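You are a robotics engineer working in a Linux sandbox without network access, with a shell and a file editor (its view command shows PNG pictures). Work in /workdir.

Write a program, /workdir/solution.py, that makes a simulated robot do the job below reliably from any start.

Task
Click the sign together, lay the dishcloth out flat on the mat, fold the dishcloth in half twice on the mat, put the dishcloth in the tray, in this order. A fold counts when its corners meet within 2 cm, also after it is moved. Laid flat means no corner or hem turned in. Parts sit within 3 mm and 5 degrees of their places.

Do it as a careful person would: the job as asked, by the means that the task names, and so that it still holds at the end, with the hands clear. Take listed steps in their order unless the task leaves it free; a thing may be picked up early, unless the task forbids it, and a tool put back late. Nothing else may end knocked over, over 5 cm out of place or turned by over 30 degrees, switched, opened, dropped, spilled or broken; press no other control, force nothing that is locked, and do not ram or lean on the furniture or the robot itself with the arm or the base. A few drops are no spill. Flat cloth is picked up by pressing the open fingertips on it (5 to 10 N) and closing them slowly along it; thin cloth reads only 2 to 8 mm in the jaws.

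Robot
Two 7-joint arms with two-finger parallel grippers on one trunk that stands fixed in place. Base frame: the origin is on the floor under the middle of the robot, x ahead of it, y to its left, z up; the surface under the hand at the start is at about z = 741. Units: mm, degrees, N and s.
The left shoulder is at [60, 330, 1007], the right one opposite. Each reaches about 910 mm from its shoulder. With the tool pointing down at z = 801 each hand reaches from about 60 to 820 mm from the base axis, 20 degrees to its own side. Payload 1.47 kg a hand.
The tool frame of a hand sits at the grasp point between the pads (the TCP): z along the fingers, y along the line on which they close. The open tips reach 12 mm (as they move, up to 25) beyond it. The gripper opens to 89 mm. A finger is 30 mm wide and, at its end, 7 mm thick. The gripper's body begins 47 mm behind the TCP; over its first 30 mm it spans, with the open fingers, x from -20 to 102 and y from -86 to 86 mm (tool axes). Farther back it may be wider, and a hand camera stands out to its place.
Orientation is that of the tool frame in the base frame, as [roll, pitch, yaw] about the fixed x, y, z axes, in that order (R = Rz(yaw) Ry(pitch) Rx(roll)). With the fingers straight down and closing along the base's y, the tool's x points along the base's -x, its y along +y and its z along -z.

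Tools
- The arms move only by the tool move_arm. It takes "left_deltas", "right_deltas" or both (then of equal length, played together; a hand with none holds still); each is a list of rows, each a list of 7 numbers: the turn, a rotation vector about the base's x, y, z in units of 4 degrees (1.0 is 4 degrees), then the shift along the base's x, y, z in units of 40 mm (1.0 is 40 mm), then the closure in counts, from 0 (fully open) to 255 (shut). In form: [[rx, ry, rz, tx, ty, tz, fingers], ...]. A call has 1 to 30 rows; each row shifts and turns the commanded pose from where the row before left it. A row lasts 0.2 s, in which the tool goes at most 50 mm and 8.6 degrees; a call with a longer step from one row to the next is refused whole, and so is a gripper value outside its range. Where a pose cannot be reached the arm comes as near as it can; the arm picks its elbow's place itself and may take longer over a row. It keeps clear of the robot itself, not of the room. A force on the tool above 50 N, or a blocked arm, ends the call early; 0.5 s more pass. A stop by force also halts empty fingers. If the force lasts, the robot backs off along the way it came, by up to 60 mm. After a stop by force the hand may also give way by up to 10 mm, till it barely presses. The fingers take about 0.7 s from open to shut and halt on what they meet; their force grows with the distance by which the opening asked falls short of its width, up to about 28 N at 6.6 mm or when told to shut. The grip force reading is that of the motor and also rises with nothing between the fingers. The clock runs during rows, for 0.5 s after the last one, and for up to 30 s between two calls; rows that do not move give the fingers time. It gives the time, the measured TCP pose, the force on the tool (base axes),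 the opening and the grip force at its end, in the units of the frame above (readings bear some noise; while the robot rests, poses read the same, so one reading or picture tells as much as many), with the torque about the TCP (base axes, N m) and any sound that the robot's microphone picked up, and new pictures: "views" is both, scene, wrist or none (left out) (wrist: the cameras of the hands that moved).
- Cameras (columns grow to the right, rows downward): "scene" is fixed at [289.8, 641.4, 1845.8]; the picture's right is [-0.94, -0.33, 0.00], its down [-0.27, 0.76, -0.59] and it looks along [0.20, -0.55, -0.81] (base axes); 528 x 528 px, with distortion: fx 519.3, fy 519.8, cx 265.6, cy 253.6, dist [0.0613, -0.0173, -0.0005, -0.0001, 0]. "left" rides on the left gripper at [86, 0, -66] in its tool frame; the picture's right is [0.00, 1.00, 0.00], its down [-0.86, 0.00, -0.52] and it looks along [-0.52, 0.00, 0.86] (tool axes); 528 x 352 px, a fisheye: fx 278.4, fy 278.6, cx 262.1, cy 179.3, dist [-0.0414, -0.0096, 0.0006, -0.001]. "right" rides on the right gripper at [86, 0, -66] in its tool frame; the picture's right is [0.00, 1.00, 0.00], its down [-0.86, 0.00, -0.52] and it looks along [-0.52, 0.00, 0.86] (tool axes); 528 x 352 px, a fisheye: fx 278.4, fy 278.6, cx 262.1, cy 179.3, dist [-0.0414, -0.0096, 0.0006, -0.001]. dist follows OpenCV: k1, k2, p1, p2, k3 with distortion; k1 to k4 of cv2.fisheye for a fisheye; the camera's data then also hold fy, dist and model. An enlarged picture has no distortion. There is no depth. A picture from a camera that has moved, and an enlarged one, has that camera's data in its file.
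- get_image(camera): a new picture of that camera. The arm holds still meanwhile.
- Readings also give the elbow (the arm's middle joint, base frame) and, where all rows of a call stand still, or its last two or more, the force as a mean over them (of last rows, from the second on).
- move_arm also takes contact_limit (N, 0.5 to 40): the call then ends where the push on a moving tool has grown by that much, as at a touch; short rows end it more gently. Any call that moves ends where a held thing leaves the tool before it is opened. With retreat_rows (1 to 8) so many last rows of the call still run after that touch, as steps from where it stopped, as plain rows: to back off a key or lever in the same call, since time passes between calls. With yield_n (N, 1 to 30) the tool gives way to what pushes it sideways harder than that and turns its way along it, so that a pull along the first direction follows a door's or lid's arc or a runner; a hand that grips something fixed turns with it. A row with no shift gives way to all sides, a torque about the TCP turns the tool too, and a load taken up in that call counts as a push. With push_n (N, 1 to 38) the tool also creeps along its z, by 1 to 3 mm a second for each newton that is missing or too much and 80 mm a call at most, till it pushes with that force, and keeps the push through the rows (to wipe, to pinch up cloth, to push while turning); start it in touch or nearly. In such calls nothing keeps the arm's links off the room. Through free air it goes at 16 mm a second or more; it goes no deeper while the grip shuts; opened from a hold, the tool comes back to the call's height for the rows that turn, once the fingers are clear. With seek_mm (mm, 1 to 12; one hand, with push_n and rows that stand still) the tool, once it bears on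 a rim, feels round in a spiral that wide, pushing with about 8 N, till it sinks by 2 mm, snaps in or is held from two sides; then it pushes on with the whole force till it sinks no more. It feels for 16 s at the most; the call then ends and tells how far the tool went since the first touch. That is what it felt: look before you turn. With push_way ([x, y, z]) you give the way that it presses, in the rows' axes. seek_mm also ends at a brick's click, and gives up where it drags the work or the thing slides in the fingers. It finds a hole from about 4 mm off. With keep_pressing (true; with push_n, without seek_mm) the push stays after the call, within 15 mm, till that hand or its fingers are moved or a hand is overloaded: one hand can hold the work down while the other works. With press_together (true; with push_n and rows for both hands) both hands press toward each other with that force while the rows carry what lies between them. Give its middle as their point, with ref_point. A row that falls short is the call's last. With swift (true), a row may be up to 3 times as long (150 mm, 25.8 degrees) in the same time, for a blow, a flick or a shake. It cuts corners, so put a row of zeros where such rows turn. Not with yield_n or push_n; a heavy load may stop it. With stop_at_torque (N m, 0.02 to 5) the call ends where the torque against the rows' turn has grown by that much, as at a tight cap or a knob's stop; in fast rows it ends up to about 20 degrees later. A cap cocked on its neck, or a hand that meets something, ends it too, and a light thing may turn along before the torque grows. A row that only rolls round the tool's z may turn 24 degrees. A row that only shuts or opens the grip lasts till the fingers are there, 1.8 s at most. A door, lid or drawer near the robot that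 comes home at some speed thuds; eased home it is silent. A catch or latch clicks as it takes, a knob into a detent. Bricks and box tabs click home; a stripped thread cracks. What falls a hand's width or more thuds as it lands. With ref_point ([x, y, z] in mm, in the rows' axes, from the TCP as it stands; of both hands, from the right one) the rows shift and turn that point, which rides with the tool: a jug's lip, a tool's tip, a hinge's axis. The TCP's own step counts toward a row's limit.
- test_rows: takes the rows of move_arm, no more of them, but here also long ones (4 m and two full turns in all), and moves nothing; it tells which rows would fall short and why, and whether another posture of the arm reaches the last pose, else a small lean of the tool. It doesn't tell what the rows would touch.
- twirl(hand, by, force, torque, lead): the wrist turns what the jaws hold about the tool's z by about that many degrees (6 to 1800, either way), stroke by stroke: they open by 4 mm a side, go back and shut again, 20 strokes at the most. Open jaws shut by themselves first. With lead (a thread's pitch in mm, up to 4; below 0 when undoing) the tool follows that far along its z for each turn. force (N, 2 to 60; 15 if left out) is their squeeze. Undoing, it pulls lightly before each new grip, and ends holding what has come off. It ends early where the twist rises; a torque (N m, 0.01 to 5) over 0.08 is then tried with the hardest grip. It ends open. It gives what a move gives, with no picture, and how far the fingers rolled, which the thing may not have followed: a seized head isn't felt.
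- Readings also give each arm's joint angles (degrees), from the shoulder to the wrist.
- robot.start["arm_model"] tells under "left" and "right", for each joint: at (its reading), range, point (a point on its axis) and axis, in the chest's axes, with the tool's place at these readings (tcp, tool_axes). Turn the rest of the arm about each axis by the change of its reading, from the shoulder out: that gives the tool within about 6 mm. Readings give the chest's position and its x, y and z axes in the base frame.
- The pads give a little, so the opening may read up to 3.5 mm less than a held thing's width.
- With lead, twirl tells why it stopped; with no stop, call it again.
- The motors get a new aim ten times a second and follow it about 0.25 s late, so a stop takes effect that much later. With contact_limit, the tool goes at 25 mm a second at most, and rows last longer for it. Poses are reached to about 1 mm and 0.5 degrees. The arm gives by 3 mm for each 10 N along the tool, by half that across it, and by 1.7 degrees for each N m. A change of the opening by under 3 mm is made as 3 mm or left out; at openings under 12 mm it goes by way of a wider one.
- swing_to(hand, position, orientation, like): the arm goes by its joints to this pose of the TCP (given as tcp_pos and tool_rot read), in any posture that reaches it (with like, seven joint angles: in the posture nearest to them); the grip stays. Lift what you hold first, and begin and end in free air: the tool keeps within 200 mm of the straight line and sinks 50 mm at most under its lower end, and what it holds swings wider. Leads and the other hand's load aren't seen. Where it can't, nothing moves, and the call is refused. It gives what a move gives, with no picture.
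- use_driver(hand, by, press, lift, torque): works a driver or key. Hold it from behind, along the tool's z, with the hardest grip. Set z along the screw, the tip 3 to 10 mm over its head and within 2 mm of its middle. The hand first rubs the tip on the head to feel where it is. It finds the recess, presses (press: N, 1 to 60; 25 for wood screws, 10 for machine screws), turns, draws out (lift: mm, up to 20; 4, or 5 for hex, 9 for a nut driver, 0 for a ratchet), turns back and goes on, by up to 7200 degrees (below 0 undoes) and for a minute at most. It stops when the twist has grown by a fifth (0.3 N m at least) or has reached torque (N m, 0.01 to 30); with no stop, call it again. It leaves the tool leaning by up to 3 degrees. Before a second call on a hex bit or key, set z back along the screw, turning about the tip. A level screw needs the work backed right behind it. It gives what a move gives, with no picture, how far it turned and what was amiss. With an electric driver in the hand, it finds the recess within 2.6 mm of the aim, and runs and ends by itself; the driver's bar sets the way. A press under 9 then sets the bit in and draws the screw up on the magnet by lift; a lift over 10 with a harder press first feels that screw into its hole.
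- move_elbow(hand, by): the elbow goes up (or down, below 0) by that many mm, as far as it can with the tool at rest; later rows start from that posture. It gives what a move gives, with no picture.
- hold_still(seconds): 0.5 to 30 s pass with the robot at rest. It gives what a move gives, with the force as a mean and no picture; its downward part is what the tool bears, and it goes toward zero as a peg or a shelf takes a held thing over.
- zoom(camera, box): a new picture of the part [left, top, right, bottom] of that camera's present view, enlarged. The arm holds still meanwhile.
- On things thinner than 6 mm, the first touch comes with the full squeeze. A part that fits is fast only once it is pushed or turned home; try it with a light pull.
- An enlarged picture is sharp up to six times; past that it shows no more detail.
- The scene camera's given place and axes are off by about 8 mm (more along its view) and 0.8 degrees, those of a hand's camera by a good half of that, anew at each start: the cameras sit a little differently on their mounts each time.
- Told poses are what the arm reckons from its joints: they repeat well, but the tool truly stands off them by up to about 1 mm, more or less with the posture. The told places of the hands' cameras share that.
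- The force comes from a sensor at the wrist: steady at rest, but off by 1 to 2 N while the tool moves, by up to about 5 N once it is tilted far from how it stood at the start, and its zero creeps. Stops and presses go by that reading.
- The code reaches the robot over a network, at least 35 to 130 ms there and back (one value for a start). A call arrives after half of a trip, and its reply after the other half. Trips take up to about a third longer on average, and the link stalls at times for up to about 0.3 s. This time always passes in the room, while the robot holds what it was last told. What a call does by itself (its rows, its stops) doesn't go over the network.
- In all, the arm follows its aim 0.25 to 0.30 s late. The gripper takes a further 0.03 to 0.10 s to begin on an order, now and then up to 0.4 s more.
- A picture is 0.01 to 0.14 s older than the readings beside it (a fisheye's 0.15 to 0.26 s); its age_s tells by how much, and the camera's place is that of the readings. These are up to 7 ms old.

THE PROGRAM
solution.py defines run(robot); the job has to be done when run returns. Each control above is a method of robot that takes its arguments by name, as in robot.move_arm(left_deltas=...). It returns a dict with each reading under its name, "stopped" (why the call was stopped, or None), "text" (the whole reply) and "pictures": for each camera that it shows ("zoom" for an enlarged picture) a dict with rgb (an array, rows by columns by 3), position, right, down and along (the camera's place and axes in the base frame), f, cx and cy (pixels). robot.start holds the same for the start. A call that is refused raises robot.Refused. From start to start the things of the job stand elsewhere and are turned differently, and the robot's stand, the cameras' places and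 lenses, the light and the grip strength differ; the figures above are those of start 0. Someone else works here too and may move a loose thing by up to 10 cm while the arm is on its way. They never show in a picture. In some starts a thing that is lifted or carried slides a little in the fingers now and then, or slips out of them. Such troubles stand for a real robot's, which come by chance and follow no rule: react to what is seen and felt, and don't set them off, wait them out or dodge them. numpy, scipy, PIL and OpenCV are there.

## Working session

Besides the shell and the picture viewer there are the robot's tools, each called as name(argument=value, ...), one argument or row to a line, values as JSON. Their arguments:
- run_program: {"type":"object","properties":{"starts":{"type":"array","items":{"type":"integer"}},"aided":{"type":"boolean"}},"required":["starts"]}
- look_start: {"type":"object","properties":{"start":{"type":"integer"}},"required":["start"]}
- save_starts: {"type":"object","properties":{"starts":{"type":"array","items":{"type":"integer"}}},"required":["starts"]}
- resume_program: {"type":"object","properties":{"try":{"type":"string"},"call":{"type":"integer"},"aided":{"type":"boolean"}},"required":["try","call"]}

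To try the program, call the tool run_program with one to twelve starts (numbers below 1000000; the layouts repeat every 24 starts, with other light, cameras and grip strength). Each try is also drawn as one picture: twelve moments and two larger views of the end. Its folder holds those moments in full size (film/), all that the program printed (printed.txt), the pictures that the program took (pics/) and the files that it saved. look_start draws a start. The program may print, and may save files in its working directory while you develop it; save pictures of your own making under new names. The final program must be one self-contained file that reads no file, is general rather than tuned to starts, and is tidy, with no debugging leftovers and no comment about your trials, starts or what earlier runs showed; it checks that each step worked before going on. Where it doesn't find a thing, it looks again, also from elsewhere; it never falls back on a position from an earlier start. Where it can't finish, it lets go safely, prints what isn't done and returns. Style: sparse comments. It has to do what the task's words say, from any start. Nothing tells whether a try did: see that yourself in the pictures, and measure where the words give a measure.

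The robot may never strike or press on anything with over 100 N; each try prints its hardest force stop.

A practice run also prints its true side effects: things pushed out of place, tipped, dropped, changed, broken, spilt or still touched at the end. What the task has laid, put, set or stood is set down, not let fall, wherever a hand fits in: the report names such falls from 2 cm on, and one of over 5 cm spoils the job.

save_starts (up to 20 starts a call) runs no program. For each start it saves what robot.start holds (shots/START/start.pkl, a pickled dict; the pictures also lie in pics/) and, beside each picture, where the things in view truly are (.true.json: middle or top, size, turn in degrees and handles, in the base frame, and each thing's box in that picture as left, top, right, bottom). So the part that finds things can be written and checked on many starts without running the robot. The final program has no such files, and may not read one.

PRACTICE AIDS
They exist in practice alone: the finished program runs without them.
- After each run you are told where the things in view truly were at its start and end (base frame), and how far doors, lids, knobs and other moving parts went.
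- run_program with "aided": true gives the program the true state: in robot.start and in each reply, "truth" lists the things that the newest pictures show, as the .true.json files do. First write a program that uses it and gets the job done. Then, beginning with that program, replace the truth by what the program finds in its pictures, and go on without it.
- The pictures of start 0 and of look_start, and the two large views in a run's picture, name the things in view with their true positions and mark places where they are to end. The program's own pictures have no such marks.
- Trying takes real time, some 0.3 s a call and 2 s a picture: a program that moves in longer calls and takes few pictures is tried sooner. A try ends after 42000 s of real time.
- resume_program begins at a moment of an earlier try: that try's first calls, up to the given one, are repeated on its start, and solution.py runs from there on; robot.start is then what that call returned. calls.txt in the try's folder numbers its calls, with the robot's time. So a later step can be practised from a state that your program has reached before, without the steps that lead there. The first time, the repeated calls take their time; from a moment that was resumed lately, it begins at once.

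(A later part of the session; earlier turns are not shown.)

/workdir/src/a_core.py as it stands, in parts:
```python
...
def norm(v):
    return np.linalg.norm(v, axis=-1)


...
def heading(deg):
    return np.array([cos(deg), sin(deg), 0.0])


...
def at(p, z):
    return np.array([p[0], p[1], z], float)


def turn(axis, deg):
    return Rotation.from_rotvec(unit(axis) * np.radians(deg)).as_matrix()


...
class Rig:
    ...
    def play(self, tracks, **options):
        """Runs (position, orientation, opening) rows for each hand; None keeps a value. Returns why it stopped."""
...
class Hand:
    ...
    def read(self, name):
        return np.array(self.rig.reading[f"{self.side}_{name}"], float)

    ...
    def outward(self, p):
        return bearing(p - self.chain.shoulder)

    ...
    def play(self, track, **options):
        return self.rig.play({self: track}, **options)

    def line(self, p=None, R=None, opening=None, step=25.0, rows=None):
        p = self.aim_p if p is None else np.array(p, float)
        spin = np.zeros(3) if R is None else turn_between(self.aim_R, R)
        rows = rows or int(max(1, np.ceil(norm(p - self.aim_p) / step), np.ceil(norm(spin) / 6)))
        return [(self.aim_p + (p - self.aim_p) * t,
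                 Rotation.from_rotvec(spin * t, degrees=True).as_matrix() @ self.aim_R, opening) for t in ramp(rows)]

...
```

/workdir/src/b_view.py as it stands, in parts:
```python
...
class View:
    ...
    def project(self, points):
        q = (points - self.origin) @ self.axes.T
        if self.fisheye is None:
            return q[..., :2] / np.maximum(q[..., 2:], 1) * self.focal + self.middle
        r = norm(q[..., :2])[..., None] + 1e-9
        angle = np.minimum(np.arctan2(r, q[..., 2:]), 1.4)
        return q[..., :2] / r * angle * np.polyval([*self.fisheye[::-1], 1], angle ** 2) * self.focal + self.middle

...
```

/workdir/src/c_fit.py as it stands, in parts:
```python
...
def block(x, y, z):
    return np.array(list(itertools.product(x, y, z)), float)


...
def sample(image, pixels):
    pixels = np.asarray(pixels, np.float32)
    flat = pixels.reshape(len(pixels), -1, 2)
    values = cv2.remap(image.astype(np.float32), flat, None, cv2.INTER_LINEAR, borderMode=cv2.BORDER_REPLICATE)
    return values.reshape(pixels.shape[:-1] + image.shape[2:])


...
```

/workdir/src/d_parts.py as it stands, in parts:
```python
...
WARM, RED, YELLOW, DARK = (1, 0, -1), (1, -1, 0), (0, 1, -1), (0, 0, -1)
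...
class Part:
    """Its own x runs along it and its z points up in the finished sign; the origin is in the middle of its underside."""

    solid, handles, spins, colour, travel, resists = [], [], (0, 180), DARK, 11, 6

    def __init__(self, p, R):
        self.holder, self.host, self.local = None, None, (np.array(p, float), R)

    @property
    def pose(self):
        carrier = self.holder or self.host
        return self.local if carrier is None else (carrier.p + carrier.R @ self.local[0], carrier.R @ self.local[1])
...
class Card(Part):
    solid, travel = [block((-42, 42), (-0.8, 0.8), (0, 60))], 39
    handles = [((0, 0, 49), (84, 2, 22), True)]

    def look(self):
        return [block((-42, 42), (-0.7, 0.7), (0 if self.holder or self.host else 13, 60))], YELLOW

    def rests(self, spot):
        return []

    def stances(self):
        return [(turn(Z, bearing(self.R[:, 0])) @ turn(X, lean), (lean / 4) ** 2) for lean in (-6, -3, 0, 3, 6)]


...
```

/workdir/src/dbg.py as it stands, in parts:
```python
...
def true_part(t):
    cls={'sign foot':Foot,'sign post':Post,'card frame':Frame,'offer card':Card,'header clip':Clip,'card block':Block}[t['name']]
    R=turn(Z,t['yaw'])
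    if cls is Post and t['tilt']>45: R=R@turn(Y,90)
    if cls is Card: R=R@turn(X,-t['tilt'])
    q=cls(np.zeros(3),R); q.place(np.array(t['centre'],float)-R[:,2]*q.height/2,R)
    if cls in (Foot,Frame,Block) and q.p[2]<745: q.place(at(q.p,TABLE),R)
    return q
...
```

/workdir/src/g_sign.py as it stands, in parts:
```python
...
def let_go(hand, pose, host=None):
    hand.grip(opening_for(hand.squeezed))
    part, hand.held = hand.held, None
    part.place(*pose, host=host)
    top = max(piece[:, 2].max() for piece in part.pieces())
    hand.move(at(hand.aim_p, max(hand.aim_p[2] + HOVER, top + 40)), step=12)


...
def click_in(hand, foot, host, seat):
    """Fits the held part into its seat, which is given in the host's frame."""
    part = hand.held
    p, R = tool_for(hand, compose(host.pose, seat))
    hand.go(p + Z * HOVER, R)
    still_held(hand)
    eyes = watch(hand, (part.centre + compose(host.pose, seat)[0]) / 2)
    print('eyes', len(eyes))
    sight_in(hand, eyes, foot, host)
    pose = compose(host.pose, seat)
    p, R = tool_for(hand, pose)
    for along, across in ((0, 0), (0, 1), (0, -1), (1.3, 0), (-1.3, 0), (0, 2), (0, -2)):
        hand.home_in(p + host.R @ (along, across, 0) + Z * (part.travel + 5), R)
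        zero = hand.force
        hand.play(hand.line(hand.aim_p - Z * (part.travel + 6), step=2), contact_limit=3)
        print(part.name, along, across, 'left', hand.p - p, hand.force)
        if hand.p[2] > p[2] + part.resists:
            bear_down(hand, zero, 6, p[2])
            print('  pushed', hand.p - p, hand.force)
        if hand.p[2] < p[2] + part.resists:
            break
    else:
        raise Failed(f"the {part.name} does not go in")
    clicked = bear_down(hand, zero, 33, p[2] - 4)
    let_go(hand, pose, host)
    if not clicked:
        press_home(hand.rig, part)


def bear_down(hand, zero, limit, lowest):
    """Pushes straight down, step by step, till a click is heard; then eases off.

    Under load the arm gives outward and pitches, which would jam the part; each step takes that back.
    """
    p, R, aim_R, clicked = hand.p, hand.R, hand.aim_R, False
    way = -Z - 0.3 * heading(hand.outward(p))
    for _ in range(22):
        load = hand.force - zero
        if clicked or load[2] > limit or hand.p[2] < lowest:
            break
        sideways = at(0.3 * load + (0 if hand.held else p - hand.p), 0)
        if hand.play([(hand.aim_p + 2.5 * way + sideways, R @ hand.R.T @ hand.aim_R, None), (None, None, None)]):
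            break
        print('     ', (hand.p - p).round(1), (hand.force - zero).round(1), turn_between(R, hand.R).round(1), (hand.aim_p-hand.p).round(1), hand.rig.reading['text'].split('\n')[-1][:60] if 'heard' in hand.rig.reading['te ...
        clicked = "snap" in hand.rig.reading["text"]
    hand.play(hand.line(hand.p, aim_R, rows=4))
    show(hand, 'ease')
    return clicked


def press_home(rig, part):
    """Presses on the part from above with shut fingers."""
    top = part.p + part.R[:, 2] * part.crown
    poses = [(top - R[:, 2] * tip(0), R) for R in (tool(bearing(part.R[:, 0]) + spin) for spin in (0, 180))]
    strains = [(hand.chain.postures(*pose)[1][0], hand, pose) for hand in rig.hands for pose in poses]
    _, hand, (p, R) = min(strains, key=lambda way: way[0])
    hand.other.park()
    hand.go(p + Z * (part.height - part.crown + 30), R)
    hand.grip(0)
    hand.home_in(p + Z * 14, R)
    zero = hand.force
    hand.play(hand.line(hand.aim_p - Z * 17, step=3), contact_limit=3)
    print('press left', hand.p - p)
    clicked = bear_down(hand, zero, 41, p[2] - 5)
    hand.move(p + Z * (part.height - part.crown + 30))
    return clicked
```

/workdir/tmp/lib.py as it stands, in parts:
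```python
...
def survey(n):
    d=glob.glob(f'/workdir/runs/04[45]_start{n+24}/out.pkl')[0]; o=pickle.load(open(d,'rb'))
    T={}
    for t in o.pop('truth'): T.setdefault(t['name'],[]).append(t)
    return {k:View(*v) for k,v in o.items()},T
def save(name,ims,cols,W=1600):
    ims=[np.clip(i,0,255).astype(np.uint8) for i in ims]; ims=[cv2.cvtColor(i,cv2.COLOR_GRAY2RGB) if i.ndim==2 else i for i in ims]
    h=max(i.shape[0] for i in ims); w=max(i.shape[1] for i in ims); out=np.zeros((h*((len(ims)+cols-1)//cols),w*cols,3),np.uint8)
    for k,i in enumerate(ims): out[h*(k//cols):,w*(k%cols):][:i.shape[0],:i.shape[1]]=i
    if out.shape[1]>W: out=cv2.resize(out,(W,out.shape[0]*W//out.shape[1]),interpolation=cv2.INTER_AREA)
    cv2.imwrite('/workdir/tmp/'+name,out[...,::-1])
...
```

View /workdir/runs/058_start103/film.png

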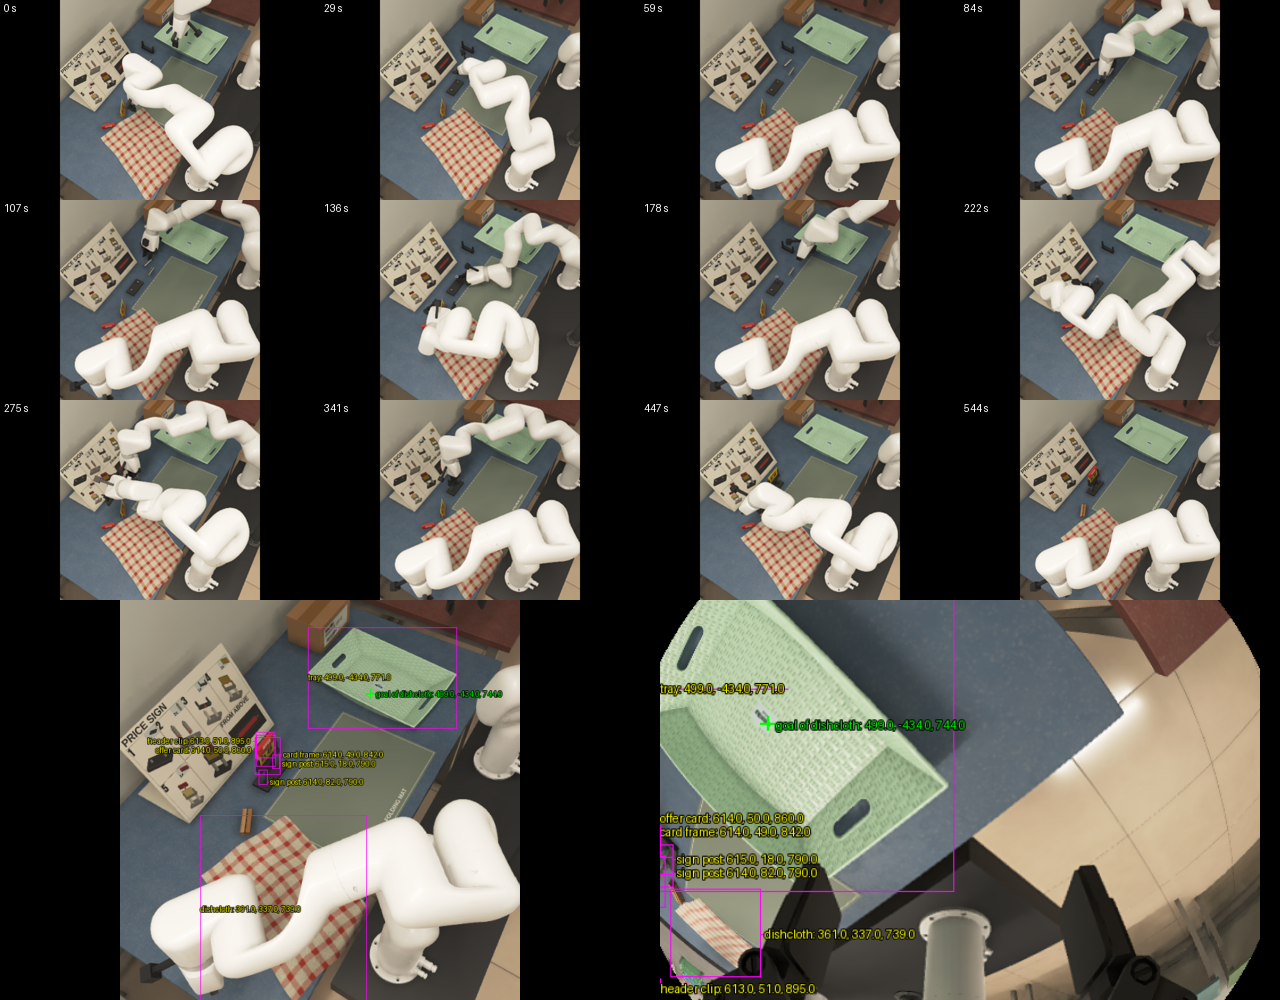

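```bash
cd /workdir && awk '/^frame 0 0/,/T card frame/' runs/058_start103/printed.txt | cut -c1-110; awk '/^card 0 0/,/^ease/' runs/058_start103/printed.txt | cut -c1-110;  awk '/^post 0 0/,/^ease/' runs/058_start103/printed.txt | head -14| cut -c1-110; rm -f tmp/a.png; python3 - <<'E'
import cv2,glob
exec(open('/workdir/tmp/lib.py').read())
ims=[cv2.imread(f)[...,::-1] for f in sorted(glob.glob('/workdir/runs/058_start103/pics/*.png'))]
print(len(ims))
E
```

```text
frame 0 0 left [ 0.14 -0.14  5.81] [-1.2  0.2  0.2]
      [-0.8  0.1 -1.9] [-0.1  1.7  0. ] [ 0.1 -0.1  0.1] [-0.2 -0.4 -0.6] 
      [-0.7  0.1 -4.3] [ 1.3  2.5 -0.2] [-0.1  0.2 -0. ] [-0.9 -0.3 -0.7] 
      [-1.5  0.1 -5.9] [ 1.4  1.9 -0.9] [-0.   0.1 -0.1] [-0.4  0.  -1.6] 
      [-1.6  0.1 -7.5] [1.5 1.7 1.3] [ 0.1  0.  -0.1] [-0.5  0.2 -2.5] 
      [-1.6  0.1 -8.3] [0.6 1.2 2.9] [ 0.2  0.  -0.1] [-0.6  0.2 -4.2] 
      [-1.4  0.2 -8.4] [-0.6 -0.3  6.5] [ 0.4 -0.4  0.3] [-1.3  0.1 -6.6] 
      [-1.6  0.2 -8.4] [0.2 0.3 9.4] [ 0.4 -0.2 -0.2] [-1.9 -0.4 -9.1] 
      [-1.4  0.4 -8.2] [-0.7 -0.5 12.5] [-0.   0.  -0.2] [ -2.6  -1.  -11.8] 
      [-1.2  0.3 -9. ] [ 0.5 -0.1 13.4] [ 0.  -0.2  0.2] [ -3.7  -1.4 -13.5] 
      [-1.1  0.3 -9.1] [ 1.   0.4 15.8] [-0.1 -0.1  0.1] [ -4.2  -1.9 -15.9] 
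      [-1.1  0.3 -9.1] [-1.2 -0.9 20.1] [-0.1 -0.1  0.1] [ -4.5  -2.2 -18.4] 
      [-1.2  0.3 -9.1] [ 2.5  1.3 20.9] [-0.1 -0.2  0.1] [ -5.4  -2.9 -20.9] 
      [-1.2  0.2 -9.1] [ 0.8  0.1 25.2] [-0.1 -0.2 -0.1] [ -5.3  -2.8 -23.4] 
      [-1.2  0.3 -9.2] [-0.8 -0.6 28. ] [-0.1 -0.2  0. ] [ -5.7  -3.3 -25.8] 
      [-1.   0.2 -9.3] [-0.8 -0.3 31. ] [0. 0. 0.] [ -6.7  -3.8 -28.2] 
      [-1.1  0.2 -9.3] [-0.4 -0.1 33.3] [ 0.2  0.  -0. ] [ -7.5  -4.3 -30.7] 
ease #220 t 306.5 r [614.0, 49.6, 840.4] [-179.7, 1.1, 90.6] F [0.2, 0.9, -0.5] T [0.03, -0.08, -0.02] w 20.1 
press left [ 0.08  0.4  -2.45]
      [-0.1  0.  -0.1] [0.1 0.3 3.3] [ 0.  -0.2  0. ] [-0.3 -0.5 -4.3] 
      [ 0.1  0.  -0.1] [-0.7 -0.7  5.9] [0. 0. 0.] [-1.  -0.8 -6.8] 
      [-0.2  0.  -0.1] [1.5 0.9 8.6] [ 0.1 -0.3 -0. ] [-1.6 -1.4 -9.3] 
      [ 0.  -0.1 -0.1] [ 0.1  1.2 11. ] [0.2 0.1 0. ] [ -1.8  -1.5 -11.8] 
      [ 0.  -0.1 -0.1] [-1.6 -1.2 15.1] [ 0.1 -0.2 -0. ] [ -2.3  -1.5 -14.3] 
      [-0.2 -0.1 -0.1] [ 1.   0.6 16.3] [ 0.1 -0.3 -0. ] [ -3.2  -2.1 -16.8] 
      [ 0.   0.  -0.1] [-0.7 -1.  20.1] [ 0.  -0.1  0. ] [ -3.6  -2.4 -19.3] 
      [-0.1  0.  -0.2] [-0.2 -0.6 22.1] [ 0.  -0.2  0. ] [ -4.3  -3.1 -21.7] 
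      [-0.1 -0.1 -0.2] [ 0.7  1.3 23.8] [ 0.3 -0.1 -0. ] [ -4.9  -3.6 -24.2] 
      [ 0.2  0.  -0.2] [-1.3 -0.5 27.9] [0.1 0.1 0. ] [ -5.5  -3.6 -26.7] 
      [ 0.1  0.  -0.2] [-0.7 -1.1 30.1] [ 0.1  0.  -0. ] [ -6.6  -4.2 -29.2] 
      [ 0.  -0.1 -0.2] [-0.7 -0.4 33.1] [ 0.1 -0.3 -0. ] [ -7.4  -4.9 -31.7] 
      [ 0.   0.  -0.2] [-0.6 -0.5 36.4] [ 0.1 -0.3 -0. ] [ -8.2  -5.4 -34.2] 
      [-0.1  0.  -0.2] [-0.2 -0.2 38.4] [ 0.1 -0.3 -0. ] [ -8.9  -6.  -36.7] 
ease #247 t 342.5 r [615.5, 51.3, 854.5] [179.6, -0.1, 90.6] F [0.7, 0.3, 3.0] T [0.04, -0.06, 0.01] w 0.0 q [
  T card frame [([614.0, 49.0, 842.0], -89.0, 0, [814.0, 870.0])]
card 0 0 left [-0.1  -0.33 -1.37] [1.1 0.1 0.9]
      [-0.1  0.1  0. ] [-0.3 -1.   4.1] [-0.1 -0.2  0. ] [-0.5  0.5 -2.1] 
      [-0.3  0.1  0. ] [-0.5  0.   6.6] [ 0.  -0.3  0. ] [-1.1  0.5 -4.6] 
      [-0.4  0.   0. ] [0.2 0.  9.6] [ 0.  -0.3  0. ] [-1.8  1.  -7.1] 
      [-0.1  0.   0. ] [ 0.5  0.2 12.5] [-0.1 -0.   0.1] [-2.7  1.3 -9.6] 
      [-0.1  0.   0. ] [-0.3 -0.4 15.9] [-0.1 -0.1  0. ] [ -3.2   1.7 -12.1] 
      [-0.5  0.  -0.1] [ 0.2 -0.7 18.1] [-0.1 -0.3  0. ] [ -3.6   1.9 -14.5] 
      [-0.2  0.  -0.1] [-0.6  0.5 21.8] [-0.1 -0.2  0.1] [ -4.5   2.  -17. ] 
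      [-0.4  0.  -0.1] [ 0.  -0.1 23.5] [-0.1 -0.4  0.1] [ -5.1   2.5 -19.5] 
      [-0.2  0.  -0.1] [ 0.3 -0.4 27.1] [-0.1 -0.   0.1] [ -6.    2.8 -22. ] 
      [-0.2  0.  -0.1] [ 0.1  0.6 29.5] [-0.1 -0.1  0.1] [ -6.6   3.1 -24.5] 
      [-0.1  0.  -0.1] [-0.3 -0.3 32.9] [-0.2 -0.1 -0.1] [ -7.3   3.6 -27. ] 
      [-0.4 -0.1 -0.2] [ 0.1  0.6 34.9] [-0.2 -0.4 -0.1] [ -7.8   3.9 -29.4] 
ease #295 t 405.9 l [613.2, 49.4, 893.3] [179.8, -0.1, -89.0] F [1.7, 0.5, 2.0] T [0.02, 0.17, -0.02] w 1.5 q 
post 0 0 left [0.07 0.05 0.15] [-0.6 -0.7  1.6]
      [-0.3 -0.2 -0.2] [-0.1 -0.3  5.4] [ 0.1 -0.3 -0. ] [-0.6 -0.4 -3.5] 
      [-0.5 -0.2 -0.3] [0.7 0.  8.9] [ 0.2 -0.5 -0.1] [-1.  -0.9 -5.9] 
      [-0.3 -0.2 -0.2] [ 0.2 -0.2 11. ] [ 0.1 -0.2  0.5] [-1.6 -1.3 -8.5] 
      [-0.2 -0.2 -0.3] [-0.6  0.1 14.7] [ 0.2 -0.2  0.1] [ -2.3  -1.7 -10.9] 
      [-0.4 -0.2 -0.4] [ 0.  -0.4 17.1] [ 0.3 -0.5  0. ] [ -2.9  -2.1 -13.3] 
      [-0.3 -0.2 -1.5] [ 0.3  0.6 19.3] [ 0.1 -0.3 -0. ] [ -3.7  -2.6 -14.7] 
      [-0.5 -0.1 -3.6] [ 1.2  0.8 20.2] [ 0.1 -0.1 -0.6] [ -4.   -2.9 -15.1] 
      [ 0.  -0.1 -4.6] [ 2.9  1.4 20.4] [0.  0.  0.3] [ -4.8  -3.1 -16.6] 
ease #100 t 144.4 r [597.6, 7.8, 791.1] [179.8, -70.2, 30.7] F [-0.4, -0.8, 3.4] T [-0.03, 0.08, -0.02] w 18.0
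post 0 0 left [ 0.24 -0.53  8.02] [ 0.3  0.6 -0.3]
      [-1.2  0.3 -2.2] [0.5 0.3 0.3] [-0.  -0.1 -0. ] [ 0.4  0.1 -0.3] 
      [-1.2  0.4 -5.2] [-0.3 -0.1  0.2] [-0.  -0.1 -0. ] [-0.1  0.4  0.2] 
      [-1.6  0.6 -6.8] [ 2.4 -0.7  0.3] [-0.1 -0.3  0.1] [-0.5  0.5 -0.7] 
58
```

```bash
cd /workdir && python3 - <<'E'
s=open('src/g_sign.py').read()
s=s.replace('''    clicked = bear_down(hand, zero, 33, p[2] - 4)
    let_go(hand, pose, host)
    if not clicked:
''','''    home = bear_down(hand, zero, part.takes, p[2] - 5)
    let_go(hand, pose, host)
    if not home:
''')
old=s[s.index("def bear_down"):s.index("def press_home")]
new='''def bear_down(hand, zero, limit, lowest):
    """Pushes straight down till a click is heard or the limit is reached, then eases off; tells whether it got so far.

    Under load the arm gives outward and pitches, which would jam the part; each step takes that back.
    """
    p, R, aim_R, home = hand.p, hand.R, hand.aim_R, False
    way = -Z - 0.27 * heading(hand.outward(p))
    for _ in range(20):
        sideways = at(0.3 * (hand.force - zero) + (p - hand.p) * (0.3 if hand.held else 1), 0)
        step = (hand.aim_p + min(3.5, limit / 3) * way + sideways, R @ hand.R.T @ hand.aim_R, None)
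        stopped = hand.play([step, (None, None, None)])
        print('     ', (hand.p - p).round(1), (hand.force - zero).round(1), stopped or '', 'snap' if 'snap' in hand.rig.reading['text'] else '')
        home = "snap" in hand.rig.reading["text"] or (hand.force - zero)[2] > limit
        if home or stopped or hand.p[2] < lowest:
            break
    hand.play(hand.line(hand.p, aim_R, rows=4))
    return home


'''
s=s.replace(old,new).replace("clicked = bear_down(hand, zero, 41, p[2] - 5)","home = bear_down(hand, zero, 38, p[2] - 6)").replace("    return clicked\n","    return home\n")
open('src/g_sign.py','w').write(s)
s=open('src/d_parts.py').read()
s=s.replace("solid, handles, spins, colour, travel, resists = [], [], (0, 180), DARK, 11, 6","solid, handles, spins, colour = [], [], (0, 180), DARK\n    travel, resists, takes = 11, 6, 37")
s=s.replace("    solid, travel = [block((-42, 42), (-0.8, 0.8), (0, 60))], 39","    solid, travel, takes = [block((-42, 42), (-0.8, 0.8), (0, 60))], 39, 10")
open('src/d_parts.py','w').write(s)
E
cat > tmp/t.py <<'E'
exec(open('/workdir/tmp/lib.py').read())
import sys
ims=[]
for n in (2,13):
    V,T=survey(n)
    print(list(V))
    ims+= [v.rgb for v in V.values()]
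save('a.png',ims,3,1600)
E
rm -f tmp/a.png; python3 tmp/t.py
```

```text
[('left', 'survey', 0), ('left', 'survey', 1), ('left', 'survey', 2), ('left', 'finger', 89, 1), ('left', 'finger', 89, -1), ('left', 'finger', 40, 0), ('left', 'finger', 0, 0), ('right', 'survey', 0), ('right', 'survey', 1), ('right', 'survey', 2), ('right', 'finger', 89, 1), ('right', 'finger', 89, -1), ('right', 'finger', 40, 0), ('right', 'finger', 0, 0)]
[('left', 'survey', 0), ('left', 'survey', 1), ('left', 'survey', 2), ('left', 'finger', 89, 1), ('left', 'finger', 89, -1), ('left', 'finger', 40, 0), ('left', 'finger', 0, 0), ('right', 'survey', 0), ('right', 'survey', 1), ('right', 'survey', 2), ('right', 'finger', 89, 1), ('right', 'finger', 89, -1), ('right', 'finger', 40, 0), ('right', 'finger', 0, 0)]
```

View /workdir/tmp/a.png

```text
read_image /workdir/tmp/a.png failed: ret.returncode=1, ret.stderr=b'convert: the picture is 1584x5280 pixels; each side may be at most 4096\n'
```

```bash
cd /workdir && sed -i 's/for v in V.values()\]/for k,v in V.items() if k[1]=="survey"]/; /print(list/d' tmp/t.py && rm -f tmp/a.png && python3 tmp/t.py
```

```text
(no output)
```

View /workdir/tmp/a.png

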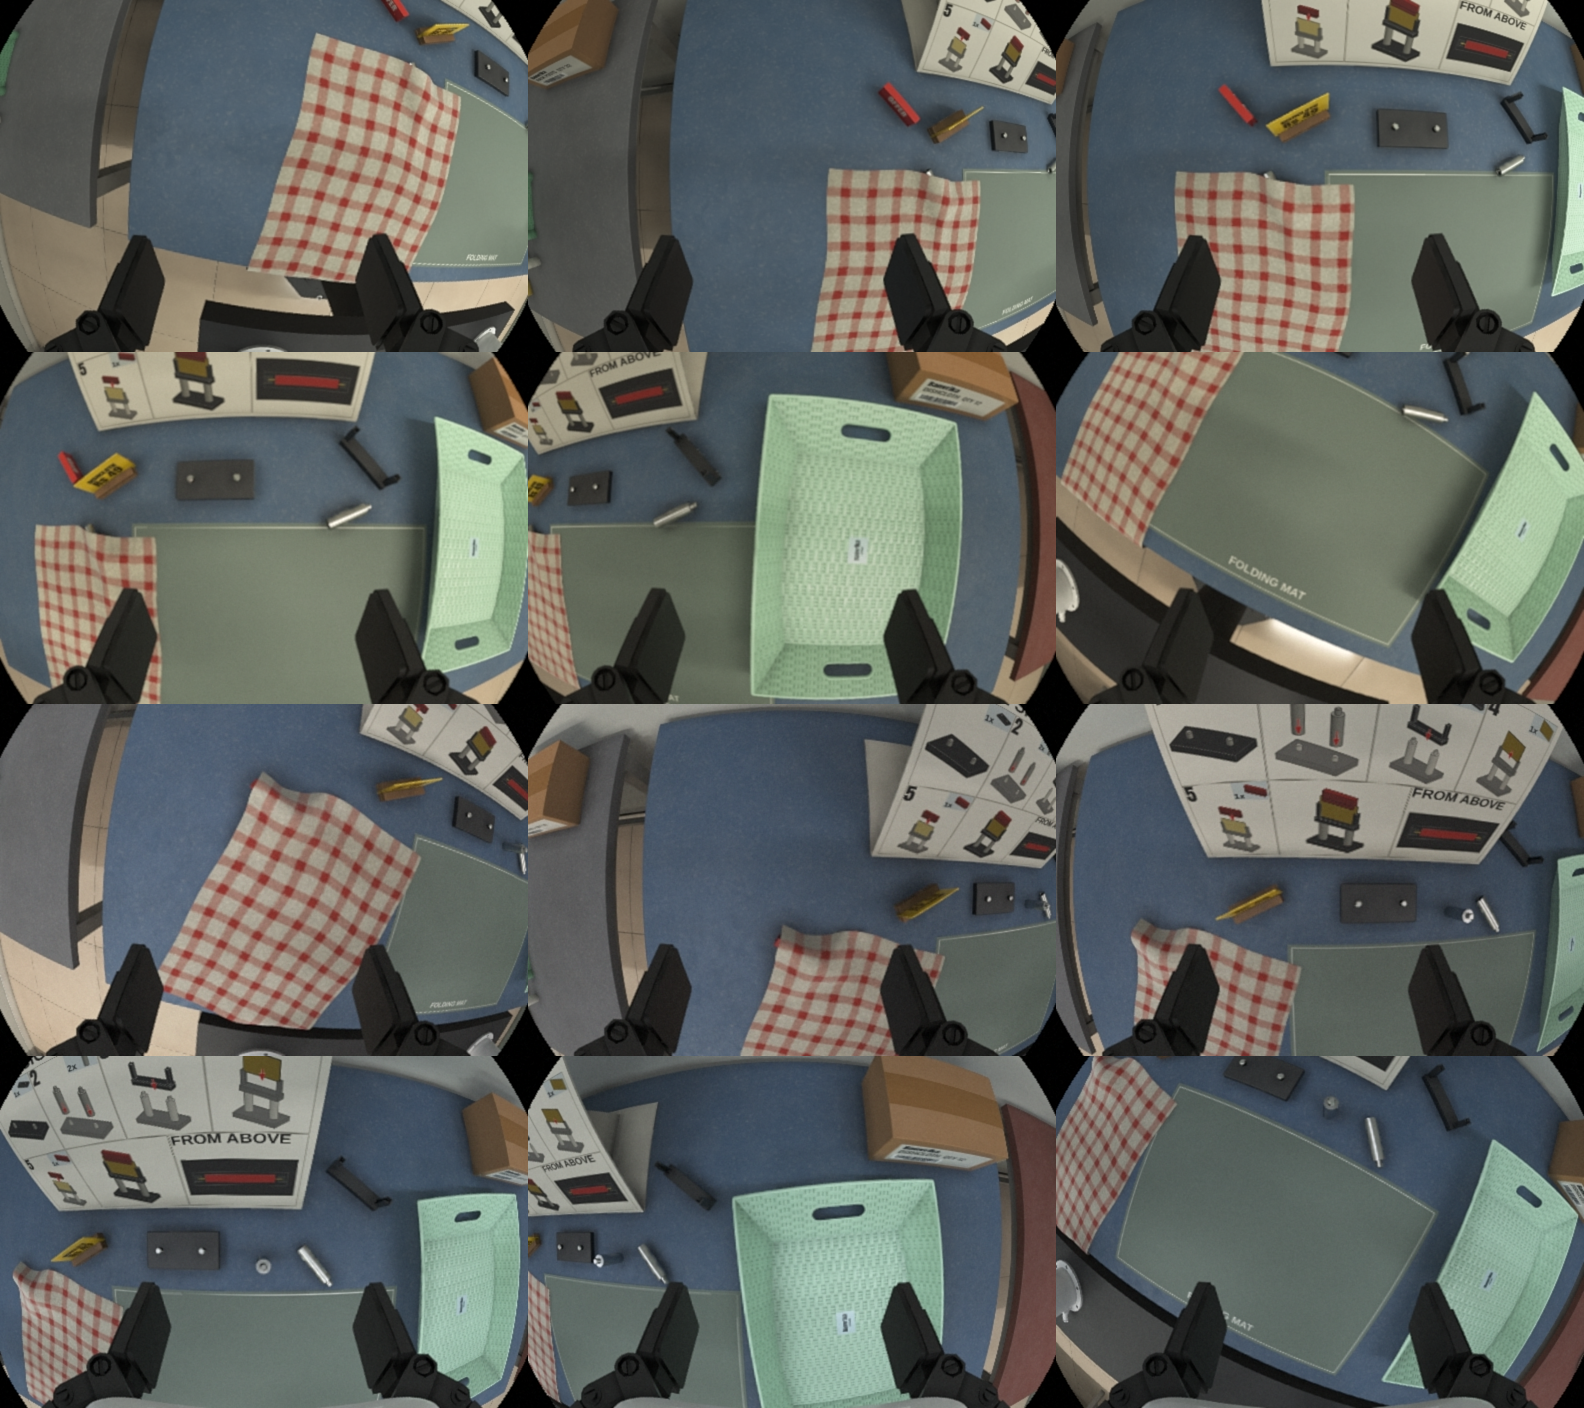

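```bash
cd /workdir && cat > tmp/t.py <<'E'
exec(open('/workdir/tmp/lib.py').read())
S=collections.defaultdict(list); TB=[]
def feats(v):
    L=np.log(cv2.GaussianBlur(v.rgb,(0,0),0.7)+4); F=np.stack([L[...,0]-L[...,1],L[...,2]-L[...,1],L[...,1]],-1)
    blue=(F[...,1]-F[...,0]>0.2)&(F[...,2]>3.4); t=np.median(F[blue],0); TB.append([*t,blue.mean()]); return F-t
for n in range(24):
    V,T=survey(n); V=[v for k,v in V.items() if k[1]=='survey']; Fs=[feats(v) for v in V]
    def add(name,P):
        P=np.array(P,float); i=np.argmin([norm(v.origin[:2]-P.mean(0)[:2]) for v in V]); S[name].append(sample(Fs[i],V[i].project(P)))
    for name in ('sign post','card frame','header clip','sign foot','offer card'):
        for t in T.get(name,[]):
            q=true_part(t)
            if name=='sign post': add('post up' if q.upright else 'post',[q.p+q.R[:,2]*60+heading(a)*5 for a in range(0,360,60)] if q.upright else [q.p+q.R[:,2]*s+Z*8 for s in range(10,55,5)])
            elif name=='offer card': add('card',[q.p+q.R@(x,0,z) for x in(-30,-10,10,30) for z in(25,45,55)]); add('block',[at(q.p+q.R@(x,y,0),758) for x in(-25,0,25) for y in(-8,8)])
            else: add(name,[q.p+q.R@(x,0,q.solid[0][:,2].max()*.8) for x in(-22,-15,-5,5,15,22)])
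    M=np.array(T['mat'][0]['top']); add('mat',[M+(x,y,0) for x in(-100,0,100) for y in(-150,-50,50)])
    add('tray',[np.array(T['show tray'][0]['top'])+(x,y,0) for x in(-100,-50,50,100) for y in(-60,0,60)])
    if 'leaflet' in T:
        t=T['leaflet'][0]; add('leaflet',[at(t['centre'],750)+turn(Z,t['yaw'])@(x,-93,0) for x in range(-190,200,40)])
    if 'carton' in T: add('carton',[at(T['carton'][0]['centre'],845)+(x,y,0) for x in(-30,0,30) for y in(-30,0,30)]); 
    c=np.array(T['dishcloth'][0]['centre']); add('cloth',[at(c,742)+(x,y,0) for x in range(-40,90,7) for y in range(-90,90,7)])
print(list(T))
for k,v in S.items(): v=np.vstack(v); print(k,len(v),[np.percentile(v[:,i],[3,15,50,85,97]).round(2).tolist() for i in range(3)])
print(np.percentile(TB,[0,10,50,90,100],axis=0))
for k in T: print(k,{a:b for a,b in T[k][0].items() if a!='box'})
E
python3 tmp/t.py | cut -c1-420
```

```text
['card frame', 'offer card', 'header clip', 'sign post', 'dishcloth', 'mat', 'show tray', 'tray', 'card block', 'sign foot', 'leaflet']
post 423 [[nan, nan, nan, nan, nan], [nan, nan, nan, nan, nan], [nan, nan, nan, nan, nan]]
card frame 144 [[nan, nan, nan, nan, nan], [nan, nan, nan, nan, nan], [nan, nan, nan, nan, nan]]
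header clip 144 [[0.26, 0.57, 1.03, 1.2, 1.21], [-0.28, -0.26, -0.23, -0.19, -0.09], [-0.49, -0.45, -0.34, -0.07, 0.46]]
sign foot 144 [[0.15, 0.16, 0.16, 0.18, 0.19], [-0.19, -0.18, -0.17, -0.16, -0.15], [-0.52, -0.46, -0.38, -0.3, -0.23]]
card 288 [[0.2, 0.3, 0.35, 0.39, 0.41], [-1.38, -1.21, -1.0, -0.65, -0.3], [-0.38, -0.19, 0.14, 0.42, 0.51]]
block 144 [[0.25, 0.34, 0.38, 0.42, 0.43], [-1.37, -1.12, -0.49, -0.39, -0.21], [-0.47, -0.23, -0.1, 0.22, 0.38]]
mat 216 [[nan, nan, nan, nan, nan], [nan, nan, nan, nan, nan], [nan, nan, nan, nan, nan]]
tray 288 [[nan, nan, nan, nan, nan], [nan, nan, nan, nan, nan], [nan, nan, nan, nan, nan]]
leaflet 240 [[0.05, 0.12, 0.18, 0.19, 0.2], [-0.24, -0.24, -0.22, -0.14, -0.05], [-0.17, 0.1, 0.48, 0.55, 0.6]]
cloth 11856 [[0.19, 0.2, 0.34, 0.54, 1.02], [-0.29, -0.28, -0.27, -0.26, -0.25], [-0.55, -0.01, 0.29, 0.51, 0.59]]
post up 6 [[0.11, 0.11, 0.15, 0.15, 0.15], [-0.18, -0.18, -0.16, -0.11, -0.11], [0.39, 0.43, 0.47, 0.62, 0.68]]
[[ nan  nan  nan 0.  ]
 [ nan  nan  nan 0.16]
 [ nan  nan  nan 0.27]
 [ nan  nan  nan 0.37]
 [ nan  nan  nan 0.43]]
card frame {'name': 'card frame', 'centre': [769.0, -265.0, 768.0], 'size': [94.0, 20.0, 56.0], 'yaw': -172.0, 'tilt': 0, 'foot_top_z': [740.0, 796.0]}
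offer card {'name': 'offer card', 'centre': [757.0, 193.0, 778.0], 'size': [84.0, 2.0, 60.0], 'yaw': -61.0, 'tilt': 4, 'foot_top_z': [748.0, 808.0]}
header clip {'name': 'header clip', 'centre': [639.0, 404.0, 755.0], 'size': [70.0, 12.0, 30.0], 'yaw': -21.0, 'tilt': 0, 'foot_top_z': [740.0, 770.0]}
sign post {'name': 'sign post', 'centre': [698.0, -104.0, 749.0], 'size': [18.0, 18.0, 71.0], 'yaw': 169.0, 'tilt': 90, 'foot_top_z': [740.0, 758.0]}
dishcloth {'name': 'dishcloth', 'centre': [460.0, 263.0, 740.0], 'corners': [[666.0, 141.0, 741.0], [642.0, 396.0, 757.0], [267.0, 393.0, 703.0], [269.0, 112.0, 731.0]], 'top_z': 772.0, 'own_corners': [[267.0, 393.0, 703.0], [269.0, 112.0, 731.0], [666.0, 141.0, 741.0], [634.0, 399.0, 772.0]], 'lies_open': 1.0}
mat {'name': 'mat', 'top': [490.0, -50.0, 741.0], 'size': [460.0, 330.0], 'yaw': -90.0}
show tray {'name': 'show tray', 'top': [537.0, -486.0, 744.0], 'size': [177.0, 264.0], 'yaw': -103.0}
tray {'name': 'tray', 'centre': [537.0, -486.0, 771.0], 'size': [275.0, 407.0, 63.0], 'yaw': -103.0, 'tilt': 0, 'foot_top_z': [740.0, 803.0]}
card block {'name': 'card block', 'centre': [756.0, 192.0, 750.0], 'size': [75.0, 27.0, 20.0], 'yaw': -61.0, 'tilt': 0, 'foot_top_z': [740.0, 760.0]}
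sign foot {'name': 'sign foot', 'centre': [715.0, 50.0, 752.0], 'size': [110.0, 55.0, 25.0], 'yaw': -90.0, 'tilt': 0, 'foot_top_z': [740.0, 765.0]}
leaflet {'name': 'leaflet', 'centre': [906.0, 25.0, 873.0], 'size': [420.0, 193.0, 265.0], 'yaw': -90.0, 'tilt': 0, 'foot_top_z': [740.0, 1005.0]}
numpy/_core/fromnumeric.py:3860: RuntimeWarning: Mean of empty slice.
  return _methods._mean(a, axis=axis, dtype=dtype,
numpy/_core/_methods.py:136: RuntimeWarning: invalid value encountered in divide
  ret = um.true_divide(
```

```bash
cd /workdir && python3 - <<'E'
s=open('tmp/t.py').read()
s=s.replace("blue=(F[...,1]-F[...,0]>0.2)&(F[...,2]>3.4); t=np.median(F[blue],0)","B=F[...,1]-F[...,0]; lit=F[...,2]>3.4; blue=lit&(abs(B-np.percentile(B[lit],88))<0.08); t=np.median(F[blue],0)")
s=s[:s.index("print(np.percentile(TB")]+"TB=np.array(TB).reshape(24,2,3,4); print(np.percentile(TB.reshape(-1,4),[0,10,50,90,100],axis=0)); print('within cam',np.ptp(TB,axis=2).reshape(-1,4).max(0),np.median(np.ptp(TB,axis=2).reshape(-1,4),0))"
open('tmp/t.py','w').write(s)
E
python3 tmp/t.py | cut -c1-200 | tail -n +2
```

```text
post 423 [[0.06, 0.13, 0.15, 0.17, 0.21], [-0.26, -0.21, -0.18, -0.15, -0.05], [-0.24, 0.1, 0.46, 0.78, 0.91]]
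card frame 144 [[0.13, 0.14, 0.16, 0.17, 0.18], [-0.19, -0.17, -0.16, -0.15, -0.14], [-0.55, -0.51, -0.41, -0.33, -0.16]]
header clip 144 [[0.26, 0.57, 1.03, 1.19, 1.21], [-0.27, -0.26, -0.23, -0.19, -0.09], [-0.5, -0.45, -0.34, -0.07, 0.45]]
sign foot 144 [[0.14, 0.15, 0.16, 0.17, 0.18], [-0.19, -0.18, -0.17, -0.16, -0.15], [-0.54, -0.47, -0.38, -0.32, -0.23]]
card 288 [[0.2, 0.3, 0.35, 0.39, 0.42], [-1.38, -1.22, -1.0, -0.65, -0.3], [-0.38, -0.19, 0.14, 0.41, 0.51]]
block 144 [[0.25, 0.34, 0.38, 0.42, 0.44], [-1.36, -1.12, -0.5, -0.39, -0.21], [-0.48, -0.23, -0.1, 0.22, 0.38]]
mat 216 [[0.07, 0.08, 0.09, 0.1, 0.11], [-0.26, -0.25, -0.24, -0.23, -0.23], [0.2, 0.24, 0.29, 0.35, 0.4]]
tray 288 [[-0.03, -0.0, 0.02, 0.05, 0.16], [-0.3, -0.28, -0.26, -0.24, -0.19], [-1.02, 0.62, 0.77, 0.84, 0.88]]
leaflet 240 [[0.05, 0.13, 0.18, 0.19, 0.19], [-0.24, -0.23, -0.22, -0.14, -0.05], [-0.17, 0.1, 0.48, 0.55, 0.59]]
cloth 11856 [[0.18, 0.19, 0.34, 0.54, 1.02], [-0.28, -0.28, -0.27, -0.25, -0.24], [-0.56, -0.02, 0.28, 0.49, 0.58]]
post up 6 [[0.11, 0.11, 0.15, 0.15, 0.16], [-0.19, -0.18, -0.16, -0.11, -0.11], [0.38, 0.42, 0.47, 0.62, 0.68]]
[[-0.21 -0.05  4.33  0.12]
 [-0.19  0.09  4.42  0.21]
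 [-0.15  0.13  4.57  0.29]
 [-0.12  0.17  4.74  0.36]
 [ 0.22  0.22  4.93  0.41]]
within cam [0.02 0.01 0.25 0.16] [0.01 0.   0.13 0.12]
```

```bash
cd /workdir && cat >> tmp/t.py <<'E'

print([(n,h,TB[n,h,0].round(2).tolist()) for n in range(24) for h in (0,1) if abs(TB[n,h,0,0]+.15)>.05 or abs(TB[n,h,0,1]-.13)>.08])
n=int(np.argmax(TB[:,:,0,0].max(1))); V,T=survey(n); save('a.png',[v.rgb for k,v in V.items() if k[1]=='survey'],3,1400)
E
rm -f tmp/a.png; python3 tmp/t.py | tail -1
```

```text
[(7, 1, [-0.07, 0.07, 4.59, 0.31]), (8, 0, [-0.21, 0.22, 4.72, 0.29]), (17, 1, [0.22, -0.05, 4.38, 0.32])]
```

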